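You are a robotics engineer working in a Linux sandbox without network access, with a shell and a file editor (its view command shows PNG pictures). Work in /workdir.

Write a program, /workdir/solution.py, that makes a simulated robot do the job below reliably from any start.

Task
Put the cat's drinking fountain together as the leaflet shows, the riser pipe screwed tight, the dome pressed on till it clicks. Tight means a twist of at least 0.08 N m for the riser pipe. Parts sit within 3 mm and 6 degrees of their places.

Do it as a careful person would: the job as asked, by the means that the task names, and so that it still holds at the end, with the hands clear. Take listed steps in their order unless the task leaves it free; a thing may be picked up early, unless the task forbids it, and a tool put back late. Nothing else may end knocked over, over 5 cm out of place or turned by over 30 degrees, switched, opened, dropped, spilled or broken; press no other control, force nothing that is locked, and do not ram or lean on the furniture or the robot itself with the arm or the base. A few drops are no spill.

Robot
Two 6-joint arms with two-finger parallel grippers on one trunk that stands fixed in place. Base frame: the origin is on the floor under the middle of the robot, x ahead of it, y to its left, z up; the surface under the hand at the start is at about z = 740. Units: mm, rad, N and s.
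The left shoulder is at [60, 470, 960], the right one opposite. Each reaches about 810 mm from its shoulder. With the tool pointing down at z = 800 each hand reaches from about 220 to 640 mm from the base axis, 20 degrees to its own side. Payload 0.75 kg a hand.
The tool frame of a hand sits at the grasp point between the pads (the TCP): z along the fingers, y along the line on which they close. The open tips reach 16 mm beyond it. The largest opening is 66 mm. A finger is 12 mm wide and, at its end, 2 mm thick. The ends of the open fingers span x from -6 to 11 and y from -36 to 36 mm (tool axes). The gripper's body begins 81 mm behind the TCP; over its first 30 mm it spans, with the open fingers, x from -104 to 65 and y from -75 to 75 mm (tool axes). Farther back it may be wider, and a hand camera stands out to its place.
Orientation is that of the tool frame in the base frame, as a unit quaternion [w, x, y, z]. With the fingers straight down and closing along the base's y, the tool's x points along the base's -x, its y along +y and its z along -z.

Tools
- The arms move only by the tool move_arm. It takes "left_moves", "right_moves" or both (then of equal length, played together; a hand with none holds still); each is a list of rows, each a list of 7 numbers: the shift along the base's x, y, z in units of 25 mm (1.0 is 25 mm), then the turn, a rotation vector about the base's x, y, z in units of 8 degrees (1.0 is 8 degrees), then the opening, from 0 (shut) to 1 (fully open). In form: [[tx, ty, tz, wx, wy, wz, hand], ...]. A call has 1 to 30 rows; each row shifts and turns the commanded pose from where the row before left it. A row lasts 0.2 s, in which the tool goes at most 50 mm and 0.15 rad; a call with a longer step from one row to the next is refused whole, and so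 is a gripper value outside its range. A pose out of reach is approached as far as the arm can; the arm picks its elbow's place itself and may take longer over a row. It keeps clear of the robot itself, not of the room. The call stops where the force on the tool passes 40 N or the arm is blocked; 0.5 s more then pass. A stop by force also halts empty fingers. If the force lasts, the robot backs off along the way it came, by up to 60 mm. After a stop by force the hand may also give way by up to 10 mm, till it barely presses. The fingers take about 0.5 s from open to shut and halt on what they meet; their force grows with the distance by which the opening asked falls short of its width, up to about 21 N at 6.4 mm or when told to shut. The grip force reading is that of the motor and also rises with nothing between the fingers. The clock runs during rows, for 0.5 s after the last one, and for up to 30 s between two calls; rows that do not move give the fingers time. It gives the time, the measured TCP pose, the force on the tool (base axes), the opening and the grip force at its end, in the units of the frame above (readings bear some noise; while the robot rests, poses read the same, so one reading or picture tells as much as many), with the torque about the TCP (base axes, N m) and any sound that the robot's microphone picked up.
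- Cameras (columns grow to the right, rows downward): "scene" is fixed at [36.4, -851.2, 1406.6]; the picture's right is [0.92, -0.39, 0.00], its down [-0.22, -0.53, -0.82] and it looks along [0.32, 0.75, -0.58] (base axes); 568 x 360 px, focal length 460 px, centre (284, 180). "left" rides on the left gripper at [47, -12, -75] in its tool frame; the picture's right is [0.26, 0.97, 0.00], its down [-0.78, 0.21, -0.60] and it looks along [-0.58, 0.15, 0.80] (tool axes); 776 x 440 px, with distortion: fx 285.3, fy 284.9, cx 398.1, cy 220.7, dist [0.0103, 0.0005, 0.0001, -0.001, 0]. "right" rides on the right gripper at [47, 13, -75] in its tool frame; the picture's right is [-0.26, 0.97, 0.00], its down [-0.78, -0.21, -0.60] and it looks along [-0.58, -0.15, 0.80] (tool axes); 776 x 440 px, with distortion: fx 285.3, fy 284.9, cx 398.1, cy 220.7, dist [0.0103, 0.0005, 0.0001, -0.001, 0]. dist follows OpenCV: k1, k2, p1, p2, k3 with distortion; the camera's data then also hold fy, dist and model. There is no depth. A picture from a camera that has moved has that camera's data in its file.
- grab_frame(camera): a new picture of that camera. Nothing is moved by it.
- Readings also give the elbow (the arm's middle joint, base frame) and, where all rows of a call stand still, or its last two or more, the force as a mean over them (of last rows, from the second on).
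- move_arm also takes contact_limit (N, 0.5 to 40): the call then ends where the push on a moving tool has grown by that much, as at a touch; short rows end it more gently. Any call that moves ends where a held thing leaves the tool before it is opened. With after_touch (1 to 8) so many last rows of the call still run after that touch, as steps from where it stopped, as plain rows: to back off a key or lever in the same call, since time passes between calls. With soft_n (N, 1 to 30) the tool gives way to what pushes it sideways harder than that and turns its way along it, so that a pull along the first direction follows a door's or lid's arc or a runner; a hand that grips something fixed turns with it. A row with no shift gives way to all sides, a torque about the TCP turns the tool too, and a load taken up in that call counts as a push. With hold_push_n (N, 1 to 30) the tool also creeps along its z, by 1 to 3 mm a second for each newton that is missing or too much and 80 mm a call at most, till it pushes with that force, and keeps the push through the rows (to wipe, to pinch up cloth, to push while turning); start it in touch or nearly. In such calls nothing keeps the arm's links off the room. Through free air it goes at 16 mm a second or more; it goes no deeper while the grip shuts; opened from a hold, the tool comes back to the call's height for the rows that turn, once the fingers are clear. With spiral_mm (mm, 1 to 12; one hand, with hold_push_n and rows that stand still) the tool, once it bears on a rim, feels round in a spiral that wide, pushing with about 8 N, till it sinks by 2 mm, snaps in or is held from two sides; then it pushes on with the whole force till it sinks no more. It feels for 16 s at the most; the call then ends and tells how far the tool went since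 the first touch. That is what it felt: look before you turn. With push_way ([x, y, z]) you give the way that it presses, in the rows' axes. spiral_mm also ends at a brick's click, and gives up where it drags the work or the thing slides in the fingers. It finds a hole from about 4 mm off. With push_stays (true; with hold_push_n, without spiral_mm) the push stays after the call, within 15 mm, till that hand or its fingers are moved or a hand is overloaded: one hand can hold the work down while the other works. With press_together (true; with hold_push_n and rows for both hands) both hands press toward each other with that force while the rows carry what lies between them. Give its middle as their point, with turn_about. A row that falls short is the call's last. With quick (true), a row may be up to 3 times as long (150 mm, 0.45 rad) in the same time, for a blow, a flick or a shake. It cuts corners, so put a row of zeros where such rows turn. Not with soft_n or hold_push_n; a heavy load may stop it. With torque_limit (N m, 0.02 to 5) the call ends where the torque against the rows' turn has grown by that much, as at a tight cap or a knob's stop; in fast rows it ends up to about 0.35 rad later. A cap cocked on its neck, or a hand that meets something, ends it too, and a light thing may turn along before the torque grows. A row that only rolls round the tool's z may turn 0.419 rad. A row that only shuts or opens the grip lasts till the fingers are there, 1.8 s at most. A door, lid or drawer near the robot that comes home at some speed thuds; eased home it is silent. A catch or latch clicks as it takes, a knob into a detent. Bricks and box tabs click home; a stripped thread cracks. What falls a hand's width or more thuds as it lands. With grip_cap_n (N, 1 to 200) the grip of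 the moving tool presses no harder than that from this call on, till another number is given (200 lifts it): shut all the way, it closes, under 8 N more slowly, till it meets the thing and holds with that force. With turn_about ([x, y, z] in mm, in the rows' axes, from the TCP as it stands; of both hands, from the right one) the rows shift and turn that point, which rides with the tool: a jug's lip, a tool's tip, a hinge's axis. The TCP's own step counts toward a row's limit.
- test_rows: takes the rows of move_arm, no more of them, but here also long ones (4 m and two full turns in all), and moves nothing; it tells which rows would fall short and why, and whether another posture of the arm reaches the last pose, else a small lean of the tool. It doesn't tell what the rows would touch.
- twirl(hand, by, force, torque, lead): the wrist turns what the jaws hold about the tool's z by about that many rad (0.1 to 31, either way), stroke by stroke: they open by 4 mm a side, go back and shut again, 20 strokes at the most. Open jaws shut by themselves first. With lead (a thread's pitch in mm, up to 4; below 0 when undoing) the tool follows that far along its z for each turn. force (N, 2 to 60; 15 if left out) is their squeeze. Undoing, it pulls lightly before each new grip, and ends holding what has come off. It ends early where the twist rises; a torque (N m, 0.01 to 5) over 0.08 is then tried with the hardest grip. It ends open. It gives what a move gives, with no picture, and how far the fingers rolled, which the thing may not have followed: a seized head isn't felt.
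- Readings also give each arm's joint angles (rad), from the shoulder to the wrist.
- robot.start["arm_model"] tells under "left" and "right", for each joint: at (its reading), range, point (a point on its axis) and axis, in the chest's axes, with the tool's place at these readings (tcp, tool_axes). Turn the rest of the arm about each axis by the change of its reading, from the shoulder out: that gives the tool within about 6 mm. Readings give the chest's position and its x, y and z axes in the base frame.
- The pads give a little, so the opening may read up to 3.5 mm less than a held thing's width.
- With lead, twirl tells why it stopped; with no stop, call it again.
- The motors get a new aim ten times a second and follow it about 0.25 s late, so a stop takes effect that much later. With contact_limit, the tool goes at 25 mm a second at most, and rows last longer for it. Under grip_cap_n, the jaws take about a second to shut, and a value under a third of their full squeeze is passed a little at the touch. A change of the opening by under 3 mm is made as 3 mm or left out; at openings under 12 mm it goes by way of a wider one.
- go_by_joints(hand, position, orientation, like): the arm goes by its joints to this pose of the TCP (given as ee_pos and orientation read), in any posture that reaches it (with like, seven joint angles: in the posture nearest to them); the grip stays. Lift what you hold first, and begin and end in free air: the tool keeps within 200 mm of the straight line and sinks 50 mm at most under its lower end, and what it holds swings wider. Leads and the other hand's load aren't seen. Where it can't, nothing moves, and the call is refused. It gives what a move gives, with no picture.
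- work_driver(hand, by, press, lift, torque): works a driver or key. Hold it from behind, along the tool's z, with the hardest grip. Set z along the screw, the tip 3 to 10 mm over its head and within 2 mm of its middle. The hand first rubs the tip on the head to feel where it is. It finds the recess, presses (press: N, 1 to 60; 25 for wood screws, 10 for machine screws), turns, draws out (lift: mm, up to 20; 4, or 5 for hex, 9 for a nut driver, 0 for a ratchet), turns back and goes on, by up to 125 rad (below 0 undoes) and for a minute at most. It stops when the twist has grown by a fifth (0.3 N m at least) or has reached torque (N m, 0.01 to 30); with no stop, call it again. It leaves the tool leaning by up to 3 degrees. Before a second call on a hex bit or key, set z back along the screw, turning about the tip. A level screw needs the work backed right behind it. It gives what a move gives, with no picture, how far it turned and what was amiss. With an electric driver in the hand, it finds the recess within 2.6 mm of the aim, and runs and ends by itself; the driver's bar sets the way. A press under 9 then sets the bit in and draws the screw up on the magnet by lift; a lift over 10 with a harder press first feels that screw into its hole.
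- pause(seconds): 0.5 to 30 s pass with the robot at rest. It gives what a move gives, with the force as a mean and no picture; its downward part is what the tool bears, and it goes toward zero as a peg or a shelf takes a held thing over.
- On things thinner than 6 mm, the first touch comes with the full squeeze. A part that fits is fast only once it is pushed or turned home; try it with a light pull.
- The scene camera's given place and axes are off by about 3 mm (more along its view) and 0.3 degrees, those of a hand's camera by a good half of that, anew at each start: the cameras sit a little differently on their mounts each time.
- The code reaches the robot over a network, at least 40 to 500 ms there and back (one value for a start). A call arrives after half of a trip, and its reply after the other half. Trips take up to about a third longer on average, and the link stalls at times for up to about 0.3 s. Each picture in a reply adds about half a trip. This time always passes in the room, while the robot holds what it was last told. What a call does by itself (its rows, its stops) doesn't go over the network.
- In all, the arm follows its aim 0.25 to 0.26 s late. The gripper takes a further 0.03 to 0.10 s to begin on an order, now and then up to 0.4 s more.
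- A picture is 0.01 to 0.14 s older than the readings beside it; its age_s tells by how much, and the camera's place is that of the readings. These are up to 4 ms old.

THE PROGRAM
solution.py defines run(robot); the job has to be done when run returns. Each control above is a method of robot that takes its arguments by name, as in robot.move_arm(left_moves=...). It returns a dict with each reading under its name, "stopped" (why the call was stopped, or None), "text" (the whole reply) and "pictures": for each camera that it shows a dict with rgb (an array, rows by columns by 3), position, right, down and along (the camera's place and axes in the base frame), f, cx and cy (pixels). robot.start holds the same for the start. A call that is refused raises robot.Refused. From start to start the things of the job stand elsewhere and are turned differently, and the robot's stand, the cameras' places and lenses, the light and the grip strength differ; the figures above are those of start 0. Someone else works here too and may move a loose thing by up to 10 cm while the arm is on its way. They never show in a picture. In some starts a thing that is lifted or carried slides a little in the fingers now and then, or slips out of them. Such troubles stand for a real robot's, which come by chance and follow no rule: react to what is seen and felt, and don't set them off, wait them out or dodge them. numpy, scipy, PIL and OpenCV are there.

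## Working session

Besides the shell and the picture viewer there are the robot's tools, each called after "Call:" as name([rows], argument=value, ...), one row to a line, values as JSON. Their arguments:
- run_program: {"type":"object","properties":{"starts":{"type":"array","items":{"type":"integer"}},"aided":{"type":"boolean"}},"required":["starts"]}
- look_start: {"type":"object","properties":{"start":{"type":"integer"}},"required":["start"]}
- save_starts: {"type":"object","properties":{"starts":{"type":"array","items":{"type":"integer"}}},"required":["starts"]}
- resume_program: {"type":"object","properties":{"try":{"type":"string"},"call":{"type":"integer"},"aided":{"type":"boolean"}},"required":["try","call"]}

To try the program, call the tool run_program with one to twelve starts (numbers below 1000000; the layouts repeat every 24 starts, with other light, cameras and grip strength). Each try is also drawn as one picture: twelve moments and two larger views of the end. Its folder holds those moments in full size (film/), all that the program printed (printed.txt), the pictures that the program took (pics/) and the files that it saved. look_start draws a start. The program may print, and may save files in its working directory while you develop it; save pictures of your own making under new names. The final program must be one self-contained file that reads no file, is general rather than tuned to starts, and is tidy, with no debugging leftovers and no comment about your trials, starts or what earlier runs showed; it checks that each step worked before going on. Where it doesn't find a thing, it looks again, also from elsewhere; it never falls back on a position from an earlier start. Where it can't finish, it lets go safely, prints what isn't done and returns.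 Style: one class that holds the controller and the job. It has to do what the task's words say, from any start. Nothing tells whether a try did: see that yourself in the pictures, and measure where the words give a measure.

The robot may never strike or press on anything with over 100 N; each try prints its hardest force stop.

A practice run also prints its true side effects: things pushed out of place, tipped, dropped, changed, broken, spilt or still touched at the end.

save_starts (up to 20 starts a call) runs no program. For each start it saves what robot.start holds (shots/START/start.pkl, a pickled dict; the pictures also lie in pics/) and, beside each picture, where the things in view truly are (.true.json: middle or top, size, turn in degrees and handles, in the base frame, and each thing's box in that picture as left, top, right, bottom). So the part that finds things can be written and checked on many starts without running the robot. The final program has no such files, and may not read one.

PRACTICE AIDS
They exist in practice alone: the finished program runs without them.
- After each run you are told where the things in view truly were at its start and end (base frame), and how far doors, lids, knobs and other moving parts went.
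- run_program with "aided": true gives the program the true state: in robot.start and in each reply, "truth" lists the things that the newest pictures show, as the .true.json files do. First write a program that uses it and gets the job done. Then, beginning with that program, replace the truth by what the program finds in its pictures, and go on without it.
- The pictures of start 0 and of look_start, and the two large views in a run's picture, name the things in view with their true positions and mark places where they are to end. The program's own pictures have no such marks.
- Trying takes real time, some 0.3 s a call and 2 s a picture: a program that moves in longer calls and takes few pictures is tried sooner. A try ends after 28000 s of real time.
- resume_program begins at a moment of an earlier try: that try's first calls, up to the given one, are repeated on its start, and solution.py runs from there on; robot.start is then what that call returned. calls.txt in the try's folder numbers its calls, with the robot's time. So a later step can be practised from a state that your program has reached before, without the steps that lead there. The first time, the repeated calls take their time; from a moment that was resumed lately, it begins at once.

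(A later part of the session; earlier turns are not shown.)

Call:
run_program(starts=[146,147,148,149,150,151,152,153,154,155,156,157])

```text
start 146: the program ran to its end; ended at 804 s after 427 calls; force stops 0; side effects: none; picture: runs/058_start146/film.png
truly, at the start (base frame, mm): fountain basin middle [604.0, 37.0, 771.0], turned 157.0 degrees; water pump middle [535.0, 224.0, 764.0], turned -82.0 degrees; foam block middle [404.0, 260.0, 755.0], turned -45.0 degrees; foam block middle [467.0, 207.0, 759.0], turned -84.0 degrees; filter deck middle [653.0, 307.0, 752.0], turned -90.0 degrees; carbon filter middle [502.0, 400.0, 751.0], turned -93.0 degrees; carbon filter middle [502.0, 323.0, 751.0], turned -87.0 degrees; drinking dish middle [650.0, -273.0, 757.0], turned -90.0 degrees; spacer middle [516.0, -294.0, 755.0], turned 95.0 degrees; cascade saucer middle [498.0, -201.0, 753.0], turned -90.0 degrees; riser pipe middle [473.0, -295.0, 791.0], turned -90.0 degrees; bubbler dome middle [495.0, -365.0, 755.0], turned -90.0 degrees; dish tray middle [585.0, -273.0, 749.0], turned -90.0 degrees
truly, at the end (base frame, mm): fountain basin middle [338.0, 17.0, 771.0], turned 159.0 degrees; filter deck middle [338.0, 18.0, 790.0], turned 160.0 degrees; carbon filter middle [391.0, -1.0, 794.0], turned 160.0 degrees; carbon filter middle [287.0, 37.0, 794.0], turned -20.0 degrees; drinking dish middle [338.0, 18.0, 809.0], turned -21.0 degrees; cascade saucer middle [338.0, 17.0, 853.0], turned -50.0 degrees; riser pipe middle [338.0, 17.0, 826.0], turned 125.0 degrees; bubbler dome middle [338.0, 18.0, 874.0], turned -83.0 degrees; filter tray middle [585.0, 307.0, 745.0], turned -90.0 degrees; dish tray middle [585.0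, -273.0, 749.0], turned -90.0 degrees
The fountain is put together.

start 147: the program ran to its end; ended at 889 s after 458 calls; force stops 0; side effects: none; picture: runs/058_start147/film.png
truly, at the start (base frame, mm): fountain basin middle [580.0, -70.0, 771.0], turned -76.0 degrees; water pump middle [494.0, 125.0, 764.0], turned -77.0 degrees; foam block middle [423.0, 152.0, 759.0], turned -91.0 degrees; foam block middle [427.0, 102.0, 759.0], turned -79.0 degrees; filter deck middle [604.0, 219.0, 752.0], turned -85.0 degrees; carbon filter middle [445.0, 297.0, 751.0], turned -88.0 degrees; carbon filter middle [452.0, 221.0, 751.0], turned -82.0 degrees; drinking dish middle [600.0, -373.0, 757.0], turned -90.0 degrees; spacer middle [483.0, -403.0, 755.0], turned -90.0 degrees; cascade saucer middle [448.0, -301.0, 753.0], turned -90.0 degrees; riser pipe middle [423.0, -395.0, 791.0], turned -90.0 degrees; bubbler dome middle [445.0, -465.0, 755.0], turned -90.0 degrees; filter tray middle [536.0, 212.0, 745.0], turned -85.0 degrees
truly, at the end (base frame, mm): fountain basin middle [304.0, 1.0, 771.0], turned -87.0 degrees; filter deck middle [304.0, 1.0, 790.0], turned -87.0 degrees; carbon filter middle [306.0, -54.0, 794.0], turned -87.0 degrees; carbon filter middle [301.0, 57.0, 794.0], turned -87.0 degrees; drinking dish middle [304.0, 2.0, 809.0], turned -87.0 degrees; cascade saucer middle [303.0, 1.0, 853.0], turned -56.0 degrees; riser pipe middle [304.0, 1.0, 826.0], turned 164.0 degrees; bubbler dome middle [304.0, 1.0, 874.0], turned -106.0 degrees; dish tray middle [535.0, -373.0, 749.0], turned -90.0 degrees; filter tray middle [536.0, 212.0, 745.0], turned -85.0 degrees
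The fountain is put together.

start 148: the program ran to its end; ended at 1002 s after 458 calls; force stops 0; side effects: none; picture: runs/058_start148/film.png
truly, at the start (base frame, mm): fountain basin middle [587.0, -96.0, 771.0], turned 0.0 degrees; water pump middle [535.0, 124.0, 764.0], turned -82.0 degrees; foam block middle [521.0, 249.0, 759.0], turned 106.0 degrees; foam block middle [467.0, 107.0, 759.0], turned -84.0 degrees; filter deck middle [653.0, 207.0, 752.0], turned -90.0 degrees; carbon filter middle [502.0, 300.0, 751.0], turned -93.0 degrees; carbon filter middle [359.0, 166.0, 747.0], turned -19.0 degrees; drinking dish middle [650.0, -373.0, 757.0], turned -90.0 degrees; spacer middle [533.0, -403.0, 755.0], turned -90.0 degrees; cascade saucer middle [498.0, -301.0, 753.0], turned -90.0 degrees; riser pipe middle [473.0, -395.0, 791.0], turned -90.0 degrees; bubbler dome middle [495.0, -465.0, 755.0], turned -90.0 degrees; filter tray middle [585.0, 207.0, 745.0], turned -90.0 degrees; dish tray middle [585.0, -373.0, 749.0], turned -90.0 degrees
truly, at the end (base frame, mm): fountain basin middle [334.0, -11.0, 771.0], turned -10.0 degrees; filter deck middle [334.0, -11.0, 790.0], turned 170.0 degrees; carbon filter middle [388.0, -20.0, 794.0], turned 170.0 degrees; carbon filter middle [280.0, -2.0, 793.0], turned -10.0 degrees; drinking dish middle [334.0, -10.0, 809.0], turned -10.0 degrees; spacer middle [334.0, -10.0, 833.0], turned -36.0 degrees; cascade saucer middle [334.0, -11.0, 853.0], turned -39.0 degrees; riser pipe middle [334.0, -10.0, 826.0], turned 139.0 degrees; bubbler dome middle [334.0, -10.0, 874.0], turned -41.0 degrees; dish tray middle [585.0, -373.0, 749.0], turned -90.0 degrees; filter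 tray middle [585.0, 207.0, 745.0], turned -90.0 degrees
The fountain is put together.

start 149: the program ran to its end; ended at 780 s after 446 calls; force stops 0; side effects: none; picture: runs/058_start149/film.png
truly, at the start (base frame, mm): fountain basin middle [550.0, -3.0, 771.0], turned -91.0 degrees; water pump middle [485.0, 174.0, 764.0], turned -82.0 degrees; foam block middle [335.0, 217.0, 755.0], turned 140.0 degrees; foam block middle [417.0, 157.0, 759.0], turned -84.0 degrees; filter deck middle [603.0, 257.0, 752.0], turned -90.0 degrees; carbon filter middle [442.0, 347.0, 751.0], turned 78.0 degrees; carbon filter middle [452.0, 273.0, 751.0], turned -87.0 degrees; drinking dish middle [600.0, -323.0, 757.0], turned -90.0 degrees; spacer middle [483.0, -353.0, 755.0], turned -90.0 degrees; cascade saucer middle [448.0, -251.0, 753.0], turned -90.0 degrees; riser pipe middle [423.0, -345.0, 791.0], turned -90.0 degrees; bubbler dome middle [445.0, -415.0, 755.0], turned -90.0 degrees; filter tray middle [535.0, 257.0, 745.0], turned -90.0 degrees; dish tray middle [535.0, -323.0, 749.0], turned -90.0 degrees
truly, at the end (base frame, mm): fountain basin middle [321.0, 0.0, 771.0], turned -93.0 degrees; filter deck middle [321.0, 1.0, 790.0], turned -94.0 degrees; carbon filter middle [325.0, 56.0, 794.0], turned 86.0 degrees; carbon filter middle [317.0, -54.0, 794.0], turned -94.0 degrees; drinking dish middle [322.0, 1.0, 809.0], turned -93.0 degrees; cascade saucer middle [321.0, 0.0, 853.0], turned -53.0 degrees; riser pipe middle [321.0, 1.0, 826.0], turned 150.0 degrees; bubbler dome middle [321.0, 1.0, 874.0], turned -34.0 degrees; dish tray middle [535.0, -323.0, 749.0], turned -90.0 degrees; filter tray middle [535.0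, 257.0, 745.0], turned -90.0 degrees
The fountain is put together.

start 150: the program ran to its end; ended at 918 s after 423 calls; force stops 0; side effects: none; picture: runs/058_start150/film.png
truly, at the start (base frame, mm): fountain basin middle [482.0, 11.0, 771.0], turned 0.0 degrees; water pump middle [485.0, 174.0, 764.0], turned -82.0 degrees; foam block middle [329.0, 179.0, 755.0], turned -5.0 degrees; foam block middle [417.0, 157.0, 759.0], turned -84.0 degrees; filter deck middle [603.0, 257.0, 752.0], turned -90.0 degrees; carbon filter middle [452.0, 350.0, 751.0], turned -93.0 degrees; carbon filter middle [452.0, 273.0, 751.0], turned -87.0 degrees; drinking dish middle [600.0, -323.0, 757.0], turned -90.0 degrees; spacer middle [222.0, -290.0, 751.0], turned -90.0 degrees; cascade saucer middle [448.0, -251.0, 753.0], turned -90.0 degrees; riser pipe middle [423.0, -345.0, 791.0], turned -90.0 degrees; bubbler dome middle [445.0, -415.0, 755.0], turned -90.0 degrees; dish tray middle [535.0, -323.0, 749.0], turned -90.0 degrees; filter tray middle [535.0, 257.0, 745.0], turned -90.0 degrees
truly, at the end (base frame, mm): fountain basin middle [337.0, 0.0, 771.0], turned 2.0 degrees; filter deck middle [338.0, 0.0, 790.0], turned -178.0 degrees; carbon filter middle [393.0, 2.0, 794.0], turned -178.0 degrees; carbon filter middle [282.0, -1.0, 793.0], turned -179.0 degrees; drinking dish middle [338.0, 1.0, 809.0], turned 2.0 degrees; cascade saucer middle [337.0, 0.0, 853.0], turned -57.0 degrees; riser pipe middle [337.0, 0.0, 826.0], turned 127.0 degrees; bubbler dome middle [337.0, 1.0, 874.0], turned -88.0 degrees; dish tray middle [535.0, -323.0, 749.0], turned -90.0 degrees; filter tray middle [535.0, 257.0, 745.0], turned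 -90.0 degrees
The fountain is put together.

start 151: the program ran to its end; ended at 848 s after 447 calls; force stops 0; side effects: none; picture: runs/058_start151/film.png
truly, at the start (base frame, mm): fountain basin middle [506.0, -53.0, 771.0], turned -100.0 degrees; water pump middle [485.0, 124.0, 764.0], turned -82.0 degrees; foam block middle [308.0, 199.0, 755.0], turned -94.0 degrees; foam block middle [417.0, 107.0, 759.0], turned -84.0 degrees; filter deck middle [603.0, 207.0, 752.0], turned -90.0 degrees; carbon filter middle [452.0, 300.0, 751.0], turned -93.0 degrees; carbon filter middle [452.0, 223.0, 751.0], turned -87.0 degrees; drinking dish middle [600.0, -373.0, 757.0], turned -90.0 degrees; spacer middle [483.0, -403.0, 755.0], turned -90.0 degrees; cascade saucer middle [448.0, -301.0, 753.0], turned -90.0 degrees; riser pipe middle [423.0, -395.0, 791.0], turned -90.0 degrees; bubbler dome middle [445.0, -465.0, 755.0], turned -90.0 degrees; dish tray middle [535.0, -373.0, 749.0], turned -90.0 degrees; filter tray middle [535.0, 207.0, 745.0], turned -90.0 degrees
truly, at the end (base frame, mm): fountain basin middle [296.0, 3.0, 771.0], turned -84.0 degrees; filter deck middle [297.0, 4.0, 790.0], turned -84.0 degrees; carbon filter middle [302.0, -52.0, 794.0], turned 96.0 degrees; carbon filter middle [291.0, 58.0, 794.0], turned 95.0 degrees; drinking dish middle [297.0, 4.0, 809.0], turned -84.0 degrees; cascade saucer middle [296.0, 2.0, 853.0], turned -54.0 degrees; riser pipe middle [297.0, 3.0, 826.0], turned 162.0 degrees; bubbler dome middle [297.0, 3.0, 874.0], turned -85.0 degrees; dish tray middle [535.0, -373.0, 749.0], turned -90.0 degrees; filter tray middle [535.0, 207.0, 745.0], turned -90.0 degrees
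The fountain is put together.

start 152: the program ran to its end; ended at 910 s after 454 calls; force stops 0; side effects: none; picture: runs/058_start152/film.png
truly, at the start (base frame, mm): fountain basin middle [561.0, -57.0, 771.0], turned 153.0 degrees; water pump middle [485.0, 124.0, 764.0], turned -82.0 degrees; foam block middle [287.0, 161.0, 755.0], turned 23.0 degrees; foam block middle [417.0, 107.0, 759.0], turned -84.0 degrees; filter deck middle [603.0, 207.0, 752.0], turned -90.0 degrees; carbon filter middle [452.0, 300.0, 751.0], turned -93.0 degrees; carbon filter middle [452.0, 223.0, 751.0], turned -87.0 degrees; drinking dish middle [600.0, -373.0, 757.0], turned -90.0 degrees; spacer middle [369.0, -402.0, 751.0], turned 111.0 degrees; cascade saucer middle [448.0, -301.0, 753.0], turned -90.0 degrees; riser pipe middle [423.0, -395.0, 791.0], turned -90.0 degrees; bubbler dome middle [445.0, -465.0, 755.0], turned -90.0 degrees; filter tray middle [535.0, 207.0, 745.0], turned -90.0 degrees; dish tray middle [535.0, -373.0, 749.0], turned -90.0 degrees
truly, at the end (base frame, mm): fountain basin middle [341.0, -8.0, 771.0], turned 152.0 degrees; filter deck middle [342.0, -8.0, 790.0], turned 152.0 degrees; carbon filter middle [294.0, 18.0, 794.0], turned -27.0 degrees; carbon filter middle [391.0, -34.0, 794.0], turned 152.0 degrees; drinking dish middle [342.0, -8.0, 809.0], turned -28.0 degrees; spacer middle [342.0, -8.0, 833.0], turned 170.0 degrees; cascade saucer middle [342.0, -8.0, 853.0], turned -58.0 degrees; riser pipe middle [342.0, -8.0, 826.0], turned 123.0 degrees; bubbler dome middle [342.0, -8.0, 874.0], turned 20.0 degrees; dish tray middle [536.0, -373.0, 749.0], turned -90.0 degrees; filter tray middle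 [535.0, 207.0, 745.0], turned -90.0 degrees
The fountain is put together.

start 153: the program ran to its end; ended at 997 s after 478 calls; force stops 0; side effects: none; picture: runs/058_start153/film.png
truly, at the start (base frame, mm): fountain basin middle [530.0, -67.0, 771.0], turned -88.0 degrees; water pump middle [485.0, 124.0, 764.0], turned -82.0 degrees; foam block middle [318.0, 170.0, 755.0], turned -120.0 degrees; foam block middle [417.0, 107.0, 759.0], turned -84.0 degrees; filter deck middle [603.0, 207.0, 752.0], turned -90.0 degrees; carbon filter middle [452.0, 300.0, 751.0], turned -93.0 degrees; carbon filter middle [472.0, 232.0, 751.0], turned -97.0 degrees; drinking dish middle [600.0, -373.0, 757.0], turned -90.0 degrees; spacer middle [472.0, -378.0, 755.0], turned 23.0 degrees; cascade saucer middle [448.0, -301.0, 753.0], turned -90.0 degrees; riser pipe middle [423.0, -395.0, 791.0], turned -90.0 degrees; bubbler dome middle [445.0, -465.0, 755.0], turned -90.0 degrees; filter tray middle [535.0, 207.0, 745.0], turned -90.0 degrees; dish tray middle [535.0, -373.0, 749.0], turned -90.0 degrees
truly, at the end (base frame, mm): fountain basin middle [298.0, 15.0, 771.0], turned -78.0 degrees; filter deck middle [299.0, 16.0, 790.0], turned -78.0 degrees; carbon filter middle [288.0, 70.0, 794.0], turned 101.0 degrees; carbon filter middle [310.0, -38.0, 794.0], turned -78.0 degrees; drinking dish middle [299.0, 16.0, 809.0], turned -78.0 degrees; cascade saucer middle [298.0, 15.0, 853.0], turned -56.0 degrees; riser pipe middle [299.0, 16.0, 826.0], turned 134.0 degrees; dish tray middle [535.0, -373.0, 749.0], turned -90.0 degrees; filter tray middle [535.0, 207.0, 745.0], turned -90.0 degrees
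the pump slipped out of the fingers
the filter 1 slipped out of the fingers
the filter 2 slipped out of the fingers
The fountain is put together.

start 154: the program ran to its end; ended at 950 s after 483 calls; force stops 0; side effects: none; picture: runs/058_start154/film.png
truly, at the start (base frame, mm): fountain basin middle [559.0, -69.0, 771.0], turned 107.0 degrees; water pump middle [485.0, 124.0, 764.0], turned -82.0 degrees; foam block middle [280.0, 159.0, 755.0], turned 71.0 degrees; foam block middle [417.0, 107.0, 759.0], turned -84.0 degrees; filter deck middle [603.0, 207.0, 752.0], turned -90.0 degrees; carbon filter middle [452.0, 300.0, 751.0], turned -93.0 degrees; carbon filter middle [452.0, 223.0, 751.0], turned -87.0 degrees; drinking dish middle [600.0, -373.0, 757.0], turned -90.0 degrees; spacer middle [481.0, -391.0, 755.0], turned 57.0 degrees; cascade saucer middle [448.0, -301.0, 753.0], turned -90.0 degrees; riser pipe middle [423.0, -395.0, 791.0], turned -90.0 degrees; bubbler dome middle [445.0, -465.0, 755.0], turned -90.0 degrees; filter tray middle [535.0, 207.0, 745.0], turned -90.0 degrees; dish tray middle [535.0, -373.0, 749.0], turned -90.0 degrees
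truly, at the end (base frame, mm): fountain basin middle [318.0, -5.0, 771.0], turned 144.0 degrees; filter deck middle [318.0, -4.0, 790.0], turned -35.0 degrees; carbon filter middle [363.0, -35.0, 794.0], turned 145.0 degrees; carbon filter middle [273.0, 28.0, 794.0], turned -35.0 degrees; drinking dish middle [318.0, -3.0, 809.0], turned -36.0 degrees; spacer middle [317.0, -5.0, 833.0], turned 105.0 degrees; cascade saucer middle [317.0, -4.0, 853.0], turned -37.0 degrees; riser pipe middle [318.0, -4.0, 826.0], turned 146.0 degrees; dish tray middle [535.0, -373.0, 749.0], turned -90.0 degrees; filter tray middle [535.0, 207.0, 745.0], turned -90.0 degrees
The fountain is put together.

start 155: the program ran to its end; ended at 771 s after 417 calls; force stops 0; side effects: none; picture: runs/058_start155/film.png
truly, at the start (base frame, mm): fountain basin middle [555.0, 20.0, 771.0], turned 53.0 degrees; water pump middle [485.0, 224.0, 764.0], turned -82.0 degrees; foam block middle [417.0, 308.0, 759.0], turned 12.0 degrees; foam block middle [417.0, 207.0, 759.0], turned -84.0 degrees; filter deck middle [603.0, 307.0, 752.0], turned -90.0 degrees; carbon filter middle [343.0, 397.0, 747.0], turned -156.0 degrees; carbon filter middle [278.0, 253.0, 747.0], turned -20.0 degrees; drinking dish middle [600.0, -273.0, 757.0], turned -90.0 degrees; spacer middle [483.0, -303.0, 755.0], turned -90.0 degrees; cascade saucer middle [448.0, -201.0, 753.0], turned -90.0 degrees; riser pipe middle [423.0, -295.0, 791.0], turned -90.0 degrees; bubbler dome middle [445.0, -365.0, 755.0], turned -90.0 degrees; filter tray middle [535.0, 307.0, 745.0], turned -90.0 degrees; dish tray middle [535.0, -273.0, 749.0], turned -90.0 degrees
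truly, at the end (base frame, mm): fountain basin middle [319.0, 5.0, 771.0], turned 51.0 degrees; filter deck middle [319.0, 5.0, 790.0], turned -129.0 degrees; carbon filter middle [353.0, 49.0, 794.0], turned -128.0 degrees; carbon filter middle [284.0, -38.0, 794.0], turned -129.0 degrees; drinking dish middle [319.0, 5.0, 809.0], turned -129.0 degrees; spacer middle [318.0, 4.0, 833.0], turned -40.0 degrees; cascade saucer middle [318.0, 4.0, 853.0], turned -68.0 degrees; riser pipe middle [319.0, 5.0, 826.0], turned 111.0 degrees; bubbler dome middle [319.0, 5.0, 874.0], turned -92.0 degrees; filter tray middle [535.0, 307.0, 745.0], turned -90.0 degrees; dish tray middle [535.0, -273.0, 749.0], turned -90.0 degrees
The fountain is put together.

start 156: the program ran to its end; ended at 794 s after 445 calls; force stops 0; side effects: none; picture: runs/058_start156/film.png
truly, at the start (base frame, mm): fountain basin middle [590.0, -81.0, 771.0], turned -112.0 degrees; water pump middle [535.0, 124.0, 764.0], turned -82.0 degrees; foam block middle [404.0, 217.0, 755.0], turned -176.0 degrees; foam block middle [467.0, 107.0, 759.0], turned -84.0 degrees; filter deck middle [653.0, 207.0, 752.0], turned -90.0 degrees; carbon filter middle [502.0, 300.0, 751.0], turned -93.0 degrees; carbon filter middle [502.0, 223.0, 751.0], turned -87.0 degrees; drinking dish middle [650.0, -373.0, 757.0], turned -90.0 degrees; spacer middle [533.0, -403.0, 755.0], turned -90.0 degrees; cascade saucer middle [498.0, -301.0, 753.0], turned -90.0 degrees; riser pipe middle [473.0, -395.0, 791.0], turned -90.0 degrees; bubbler dome middle [495.0, -465.0, 755.0], turned -90.0 degrees; dish tray middle [585.0, -373.0, 749.0], turned -90.0 degrees; filter tray middle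 [585.0, 207.0, 745.0], turned -90.0 degrees
truly, at the end (base frame, mm): fountain basin middle [320.0, -4.0, 771.0], turned -113.0 degrees; filter deck middle [320.0, -4.0, 790.0], turned -114.0 degrees; carbon filter middle [342.0, 47.0, 794.0], turned 66.0 degrees; carbon filter middle [298.0, -55.0, 794.0], turned -114.0 degrees; drinking dish middle [320.0, -4.0, 809.0], turned -113.0 degrees; cascade saucer middle [320.0, -4.0, 853.0], turned -23.0 degrees; riser pipe middle [320.0, -4.0, 826.0], turned 125.0 degrees; bubbler dome middle [320.0, -4.0, 874.0], turned -85.0 degrees; dish tray middle [585.0, -373.0, 749.0], turned -90.0 degrees; filter tray middle [585.0, 207.0, 745.0], turned -90.0 degrees
The fountain is put together.

start 157: the program ran to its end; ended at 826 s after 418 calls; force stops 0; side effects: none; picture: runs/058_start157/film.png
truly, at the start (base frame, mm): fountain basin middle [595.0, 98.0, 771.0], turned -97.0 degrees; water pump middle [535.0, 274.0, 764.0], turned -82.0 degrees; foam block middle [350.0, 322.0, 755.0], turned 117.0 degrees; foam block middle [467.0, 257.0, 759.0], turned -84.0 degrees; filter deck middle [653.0, 357.0, 752.0], turned -90.0 degrees; carbon filter middle [502.0, 450.0, 751.0], turned -93.0 degrees; carbon filter middle [502.0, 373.0, 751.0], turned -87.0 degrees; drinking dish middle [650.0, -223.0, 757.0], turned -90.0 degrees; spacer middle [533.0, -253.0, 755.0], turned -90.0 degrees; cascade saucer middle [498.0, -151.0, 753.0], turned -90.0 degrees; riser pipe middle [473.0, -245.0, 791.0], turned -90.0 degrees; bubbler dome middle [495.0, -315.0, 755.0], turned -90.0 degrees; filter tray middle [585.0, 357.0, 745.0], turned -90.0 degrees; dish tray middle [585.0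, -223.0, 749.0], turned -90.0 degrees
truly, at the end (base frame, mm): fountain basin middle [311.0, 7.0, 771.0], turned -98.0 degrees; filter deck middle [311.0, 7.0, 790.0], turned -98.0 degrees; carbon filter middle [303.0, -48.0, 794.0], turned -98.0 degrees; carbon filter middle [319.0, 62.0, 794.0], turned 82.0 degrees; drinking dish middle [312.0, 8.0, 809.0], turned -98.0 degrees; cascade saucer middle [311.0, 6.0, 853.0], turned -69.0 degrees; riser pipe middle [312.0, 7.0, 826.0], turned 132.0 degrees; bubbler dome middle [312.0, 7.0, 874.0], turned -91.0 degrees; filter tray middle [585.0, 357.0, 745.0], turned -90.0 degrees; dish tray middle [585.0, -223.0, 749.0], turned -90.0 degrees
The fountain is put together.
```

```bash
cd /workdir; export OMP_NUM_THREADS=1; cat chk.py; python chk.py 058; cp pics/chk.png pics/chk058.png; python chk.py 052; cp pics/chk.png pics/chk052.png
```

```text
import glob,cv2,numpy as np,sys,json
ims=[]
for d in sorted(glob.glob(f'runs/{sys.argv[1]}_*')):
    best=None
    for f in sorted(glob.glob(d+'/pics/*.png')):
        n=int(f.split('/')[-1][:3])
        if not 100<n<520: continue
        im=cv2.imread(f); h=cv2.cvtColor(im,cv2.COLOR_BGR2HSV); H,S,V=[h[...,k].astype(int) for k in range(3)]
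        blue=(H>100)&(H<125)&(S>120)&(V>40); yel=(H>15)&(H<32)&(S>120)&(V>60)
        ora=(H>4)&(H<14)&(S>160)&(V>90)
        k,_,st,_=cv2.connectedComponentsWithStats(cv2.morphologyEx(yel.astype(np.uint8),cv2.MORPH_OPEN,np.ones((5,5))))
        big=np.sort(st[1:,4])[::-1]
        if blue.sum()>25000 and ora.sum()>1500 and len(big)>1 and big[1]>350 and (best is None or big[1]>.6*best[3]): best=f,im,np.argwhere(yel).mean(0),big[1]
    if best is None: print('none for',d); continue
    f,im,c,_=best; y=int(np.clip(c[0]-140,0,160)); x=int(np.clip(c[1]-200,0,376)); im=im[y:y+280,x:x+400].copy()
    cv2.putText(im,d[-3:]+' '+f.split('/')[-1][:3],(5,20),0,.6,(0,255,255),2); ims.append(im)
while len(ims)%4: ims.append(0*ims[0])
cv2.imwrite('pics/chk.png',np.vstack([np.hstack(ims[k:k+4]) for k in range(0,len(ims),4)]))
```

View /workdir/runs/058_start153/film.png

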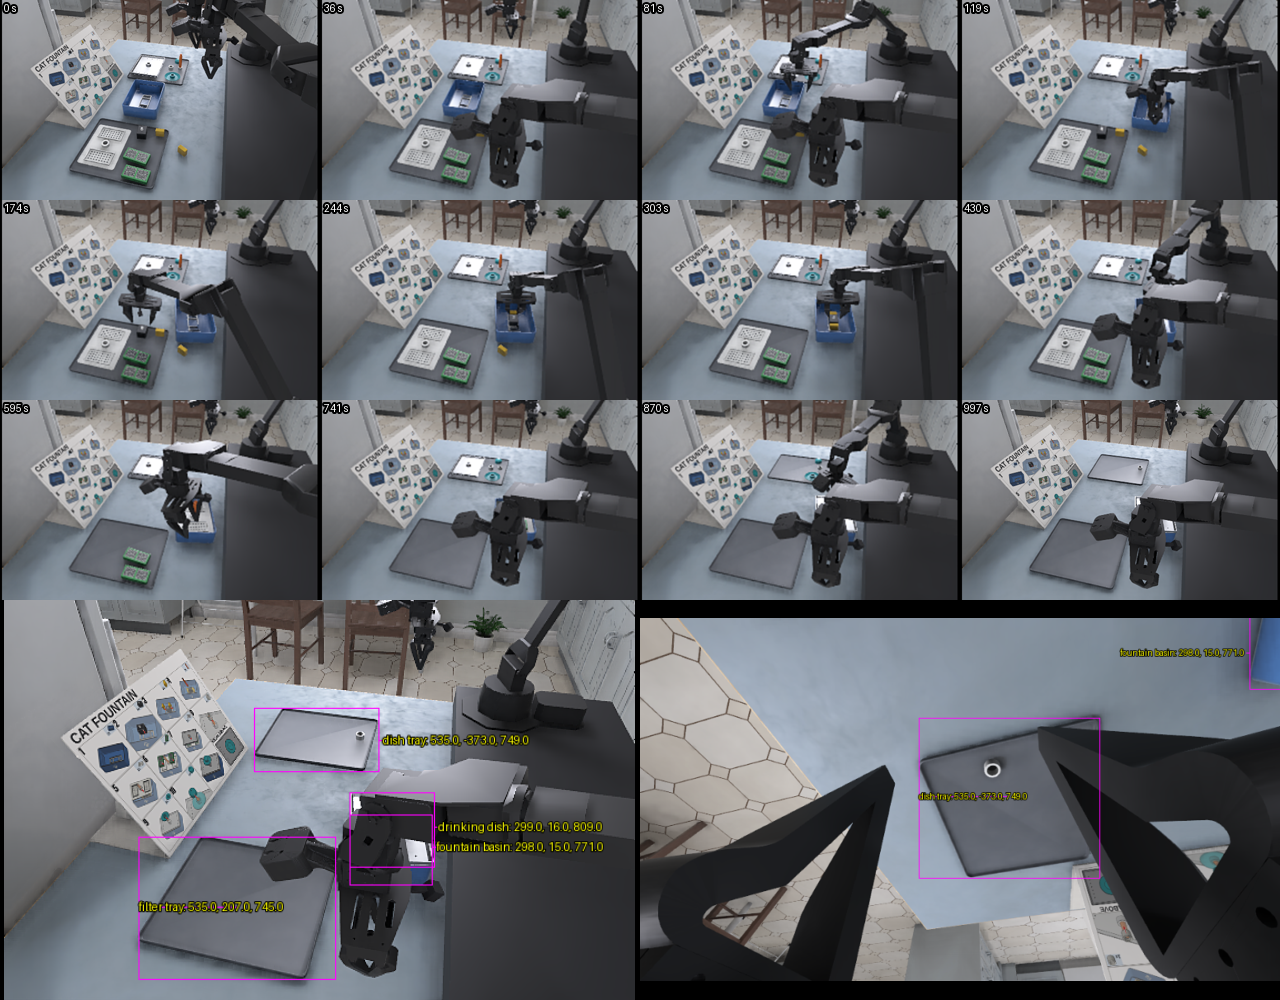

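```bash
cd /workdir; python - <<'E'
import glob,cv2,numpy as np
ims=[]
for d in sorted(glob.glob('runs/058_*')):
    fs=sorted(glob.glob(d+'/pics/*.png'),key=lambda f:int(f.split('/')[-1].split('_')[0]))
    fs=[f for f in fs if 'scene' not in f]
    im=cv2.imread(fs[-1]); im=im[100:420,188:588].copy(); cv2.putText(im,d[-3:]+' '+fs[-1].split('/')[-1][:3],(5,20),0,.6,(0,255,255),2); ims.append(im)
cv2.imwrite('pics/last058.png',np.vstack([np.hstack(ims[k:k+4]) for k in range(0,len(ims),4)]))
E
ls runs/058_start153; grep -i -c click runs/058_start15[34]/*.txt; tail -12 runs/058_start153/calls.txt | cut -c1-200
```

```text
calls.txt
film
film.png
pics
printed.txt
solution.py
runs/058_start153/calls.txt:0
runs/058_start153/printed.txt:0
runs/058_start154/calls.txt:0
runs/058_start154/printed.txt:0
467 974.8 s move_arm
468 976.5 s move_arm
469 978.9 s move_arm
470 981.4 s move_arm
471 983.8 s move_arm
472 986.7 s move_arm
473 988.3 s move_arm
474 988.7 s grab_frame
475 990.0 s move_arm
476 991.7 s move_arm
477 992.7 s move_arm
478 996.8 s move_arm
```

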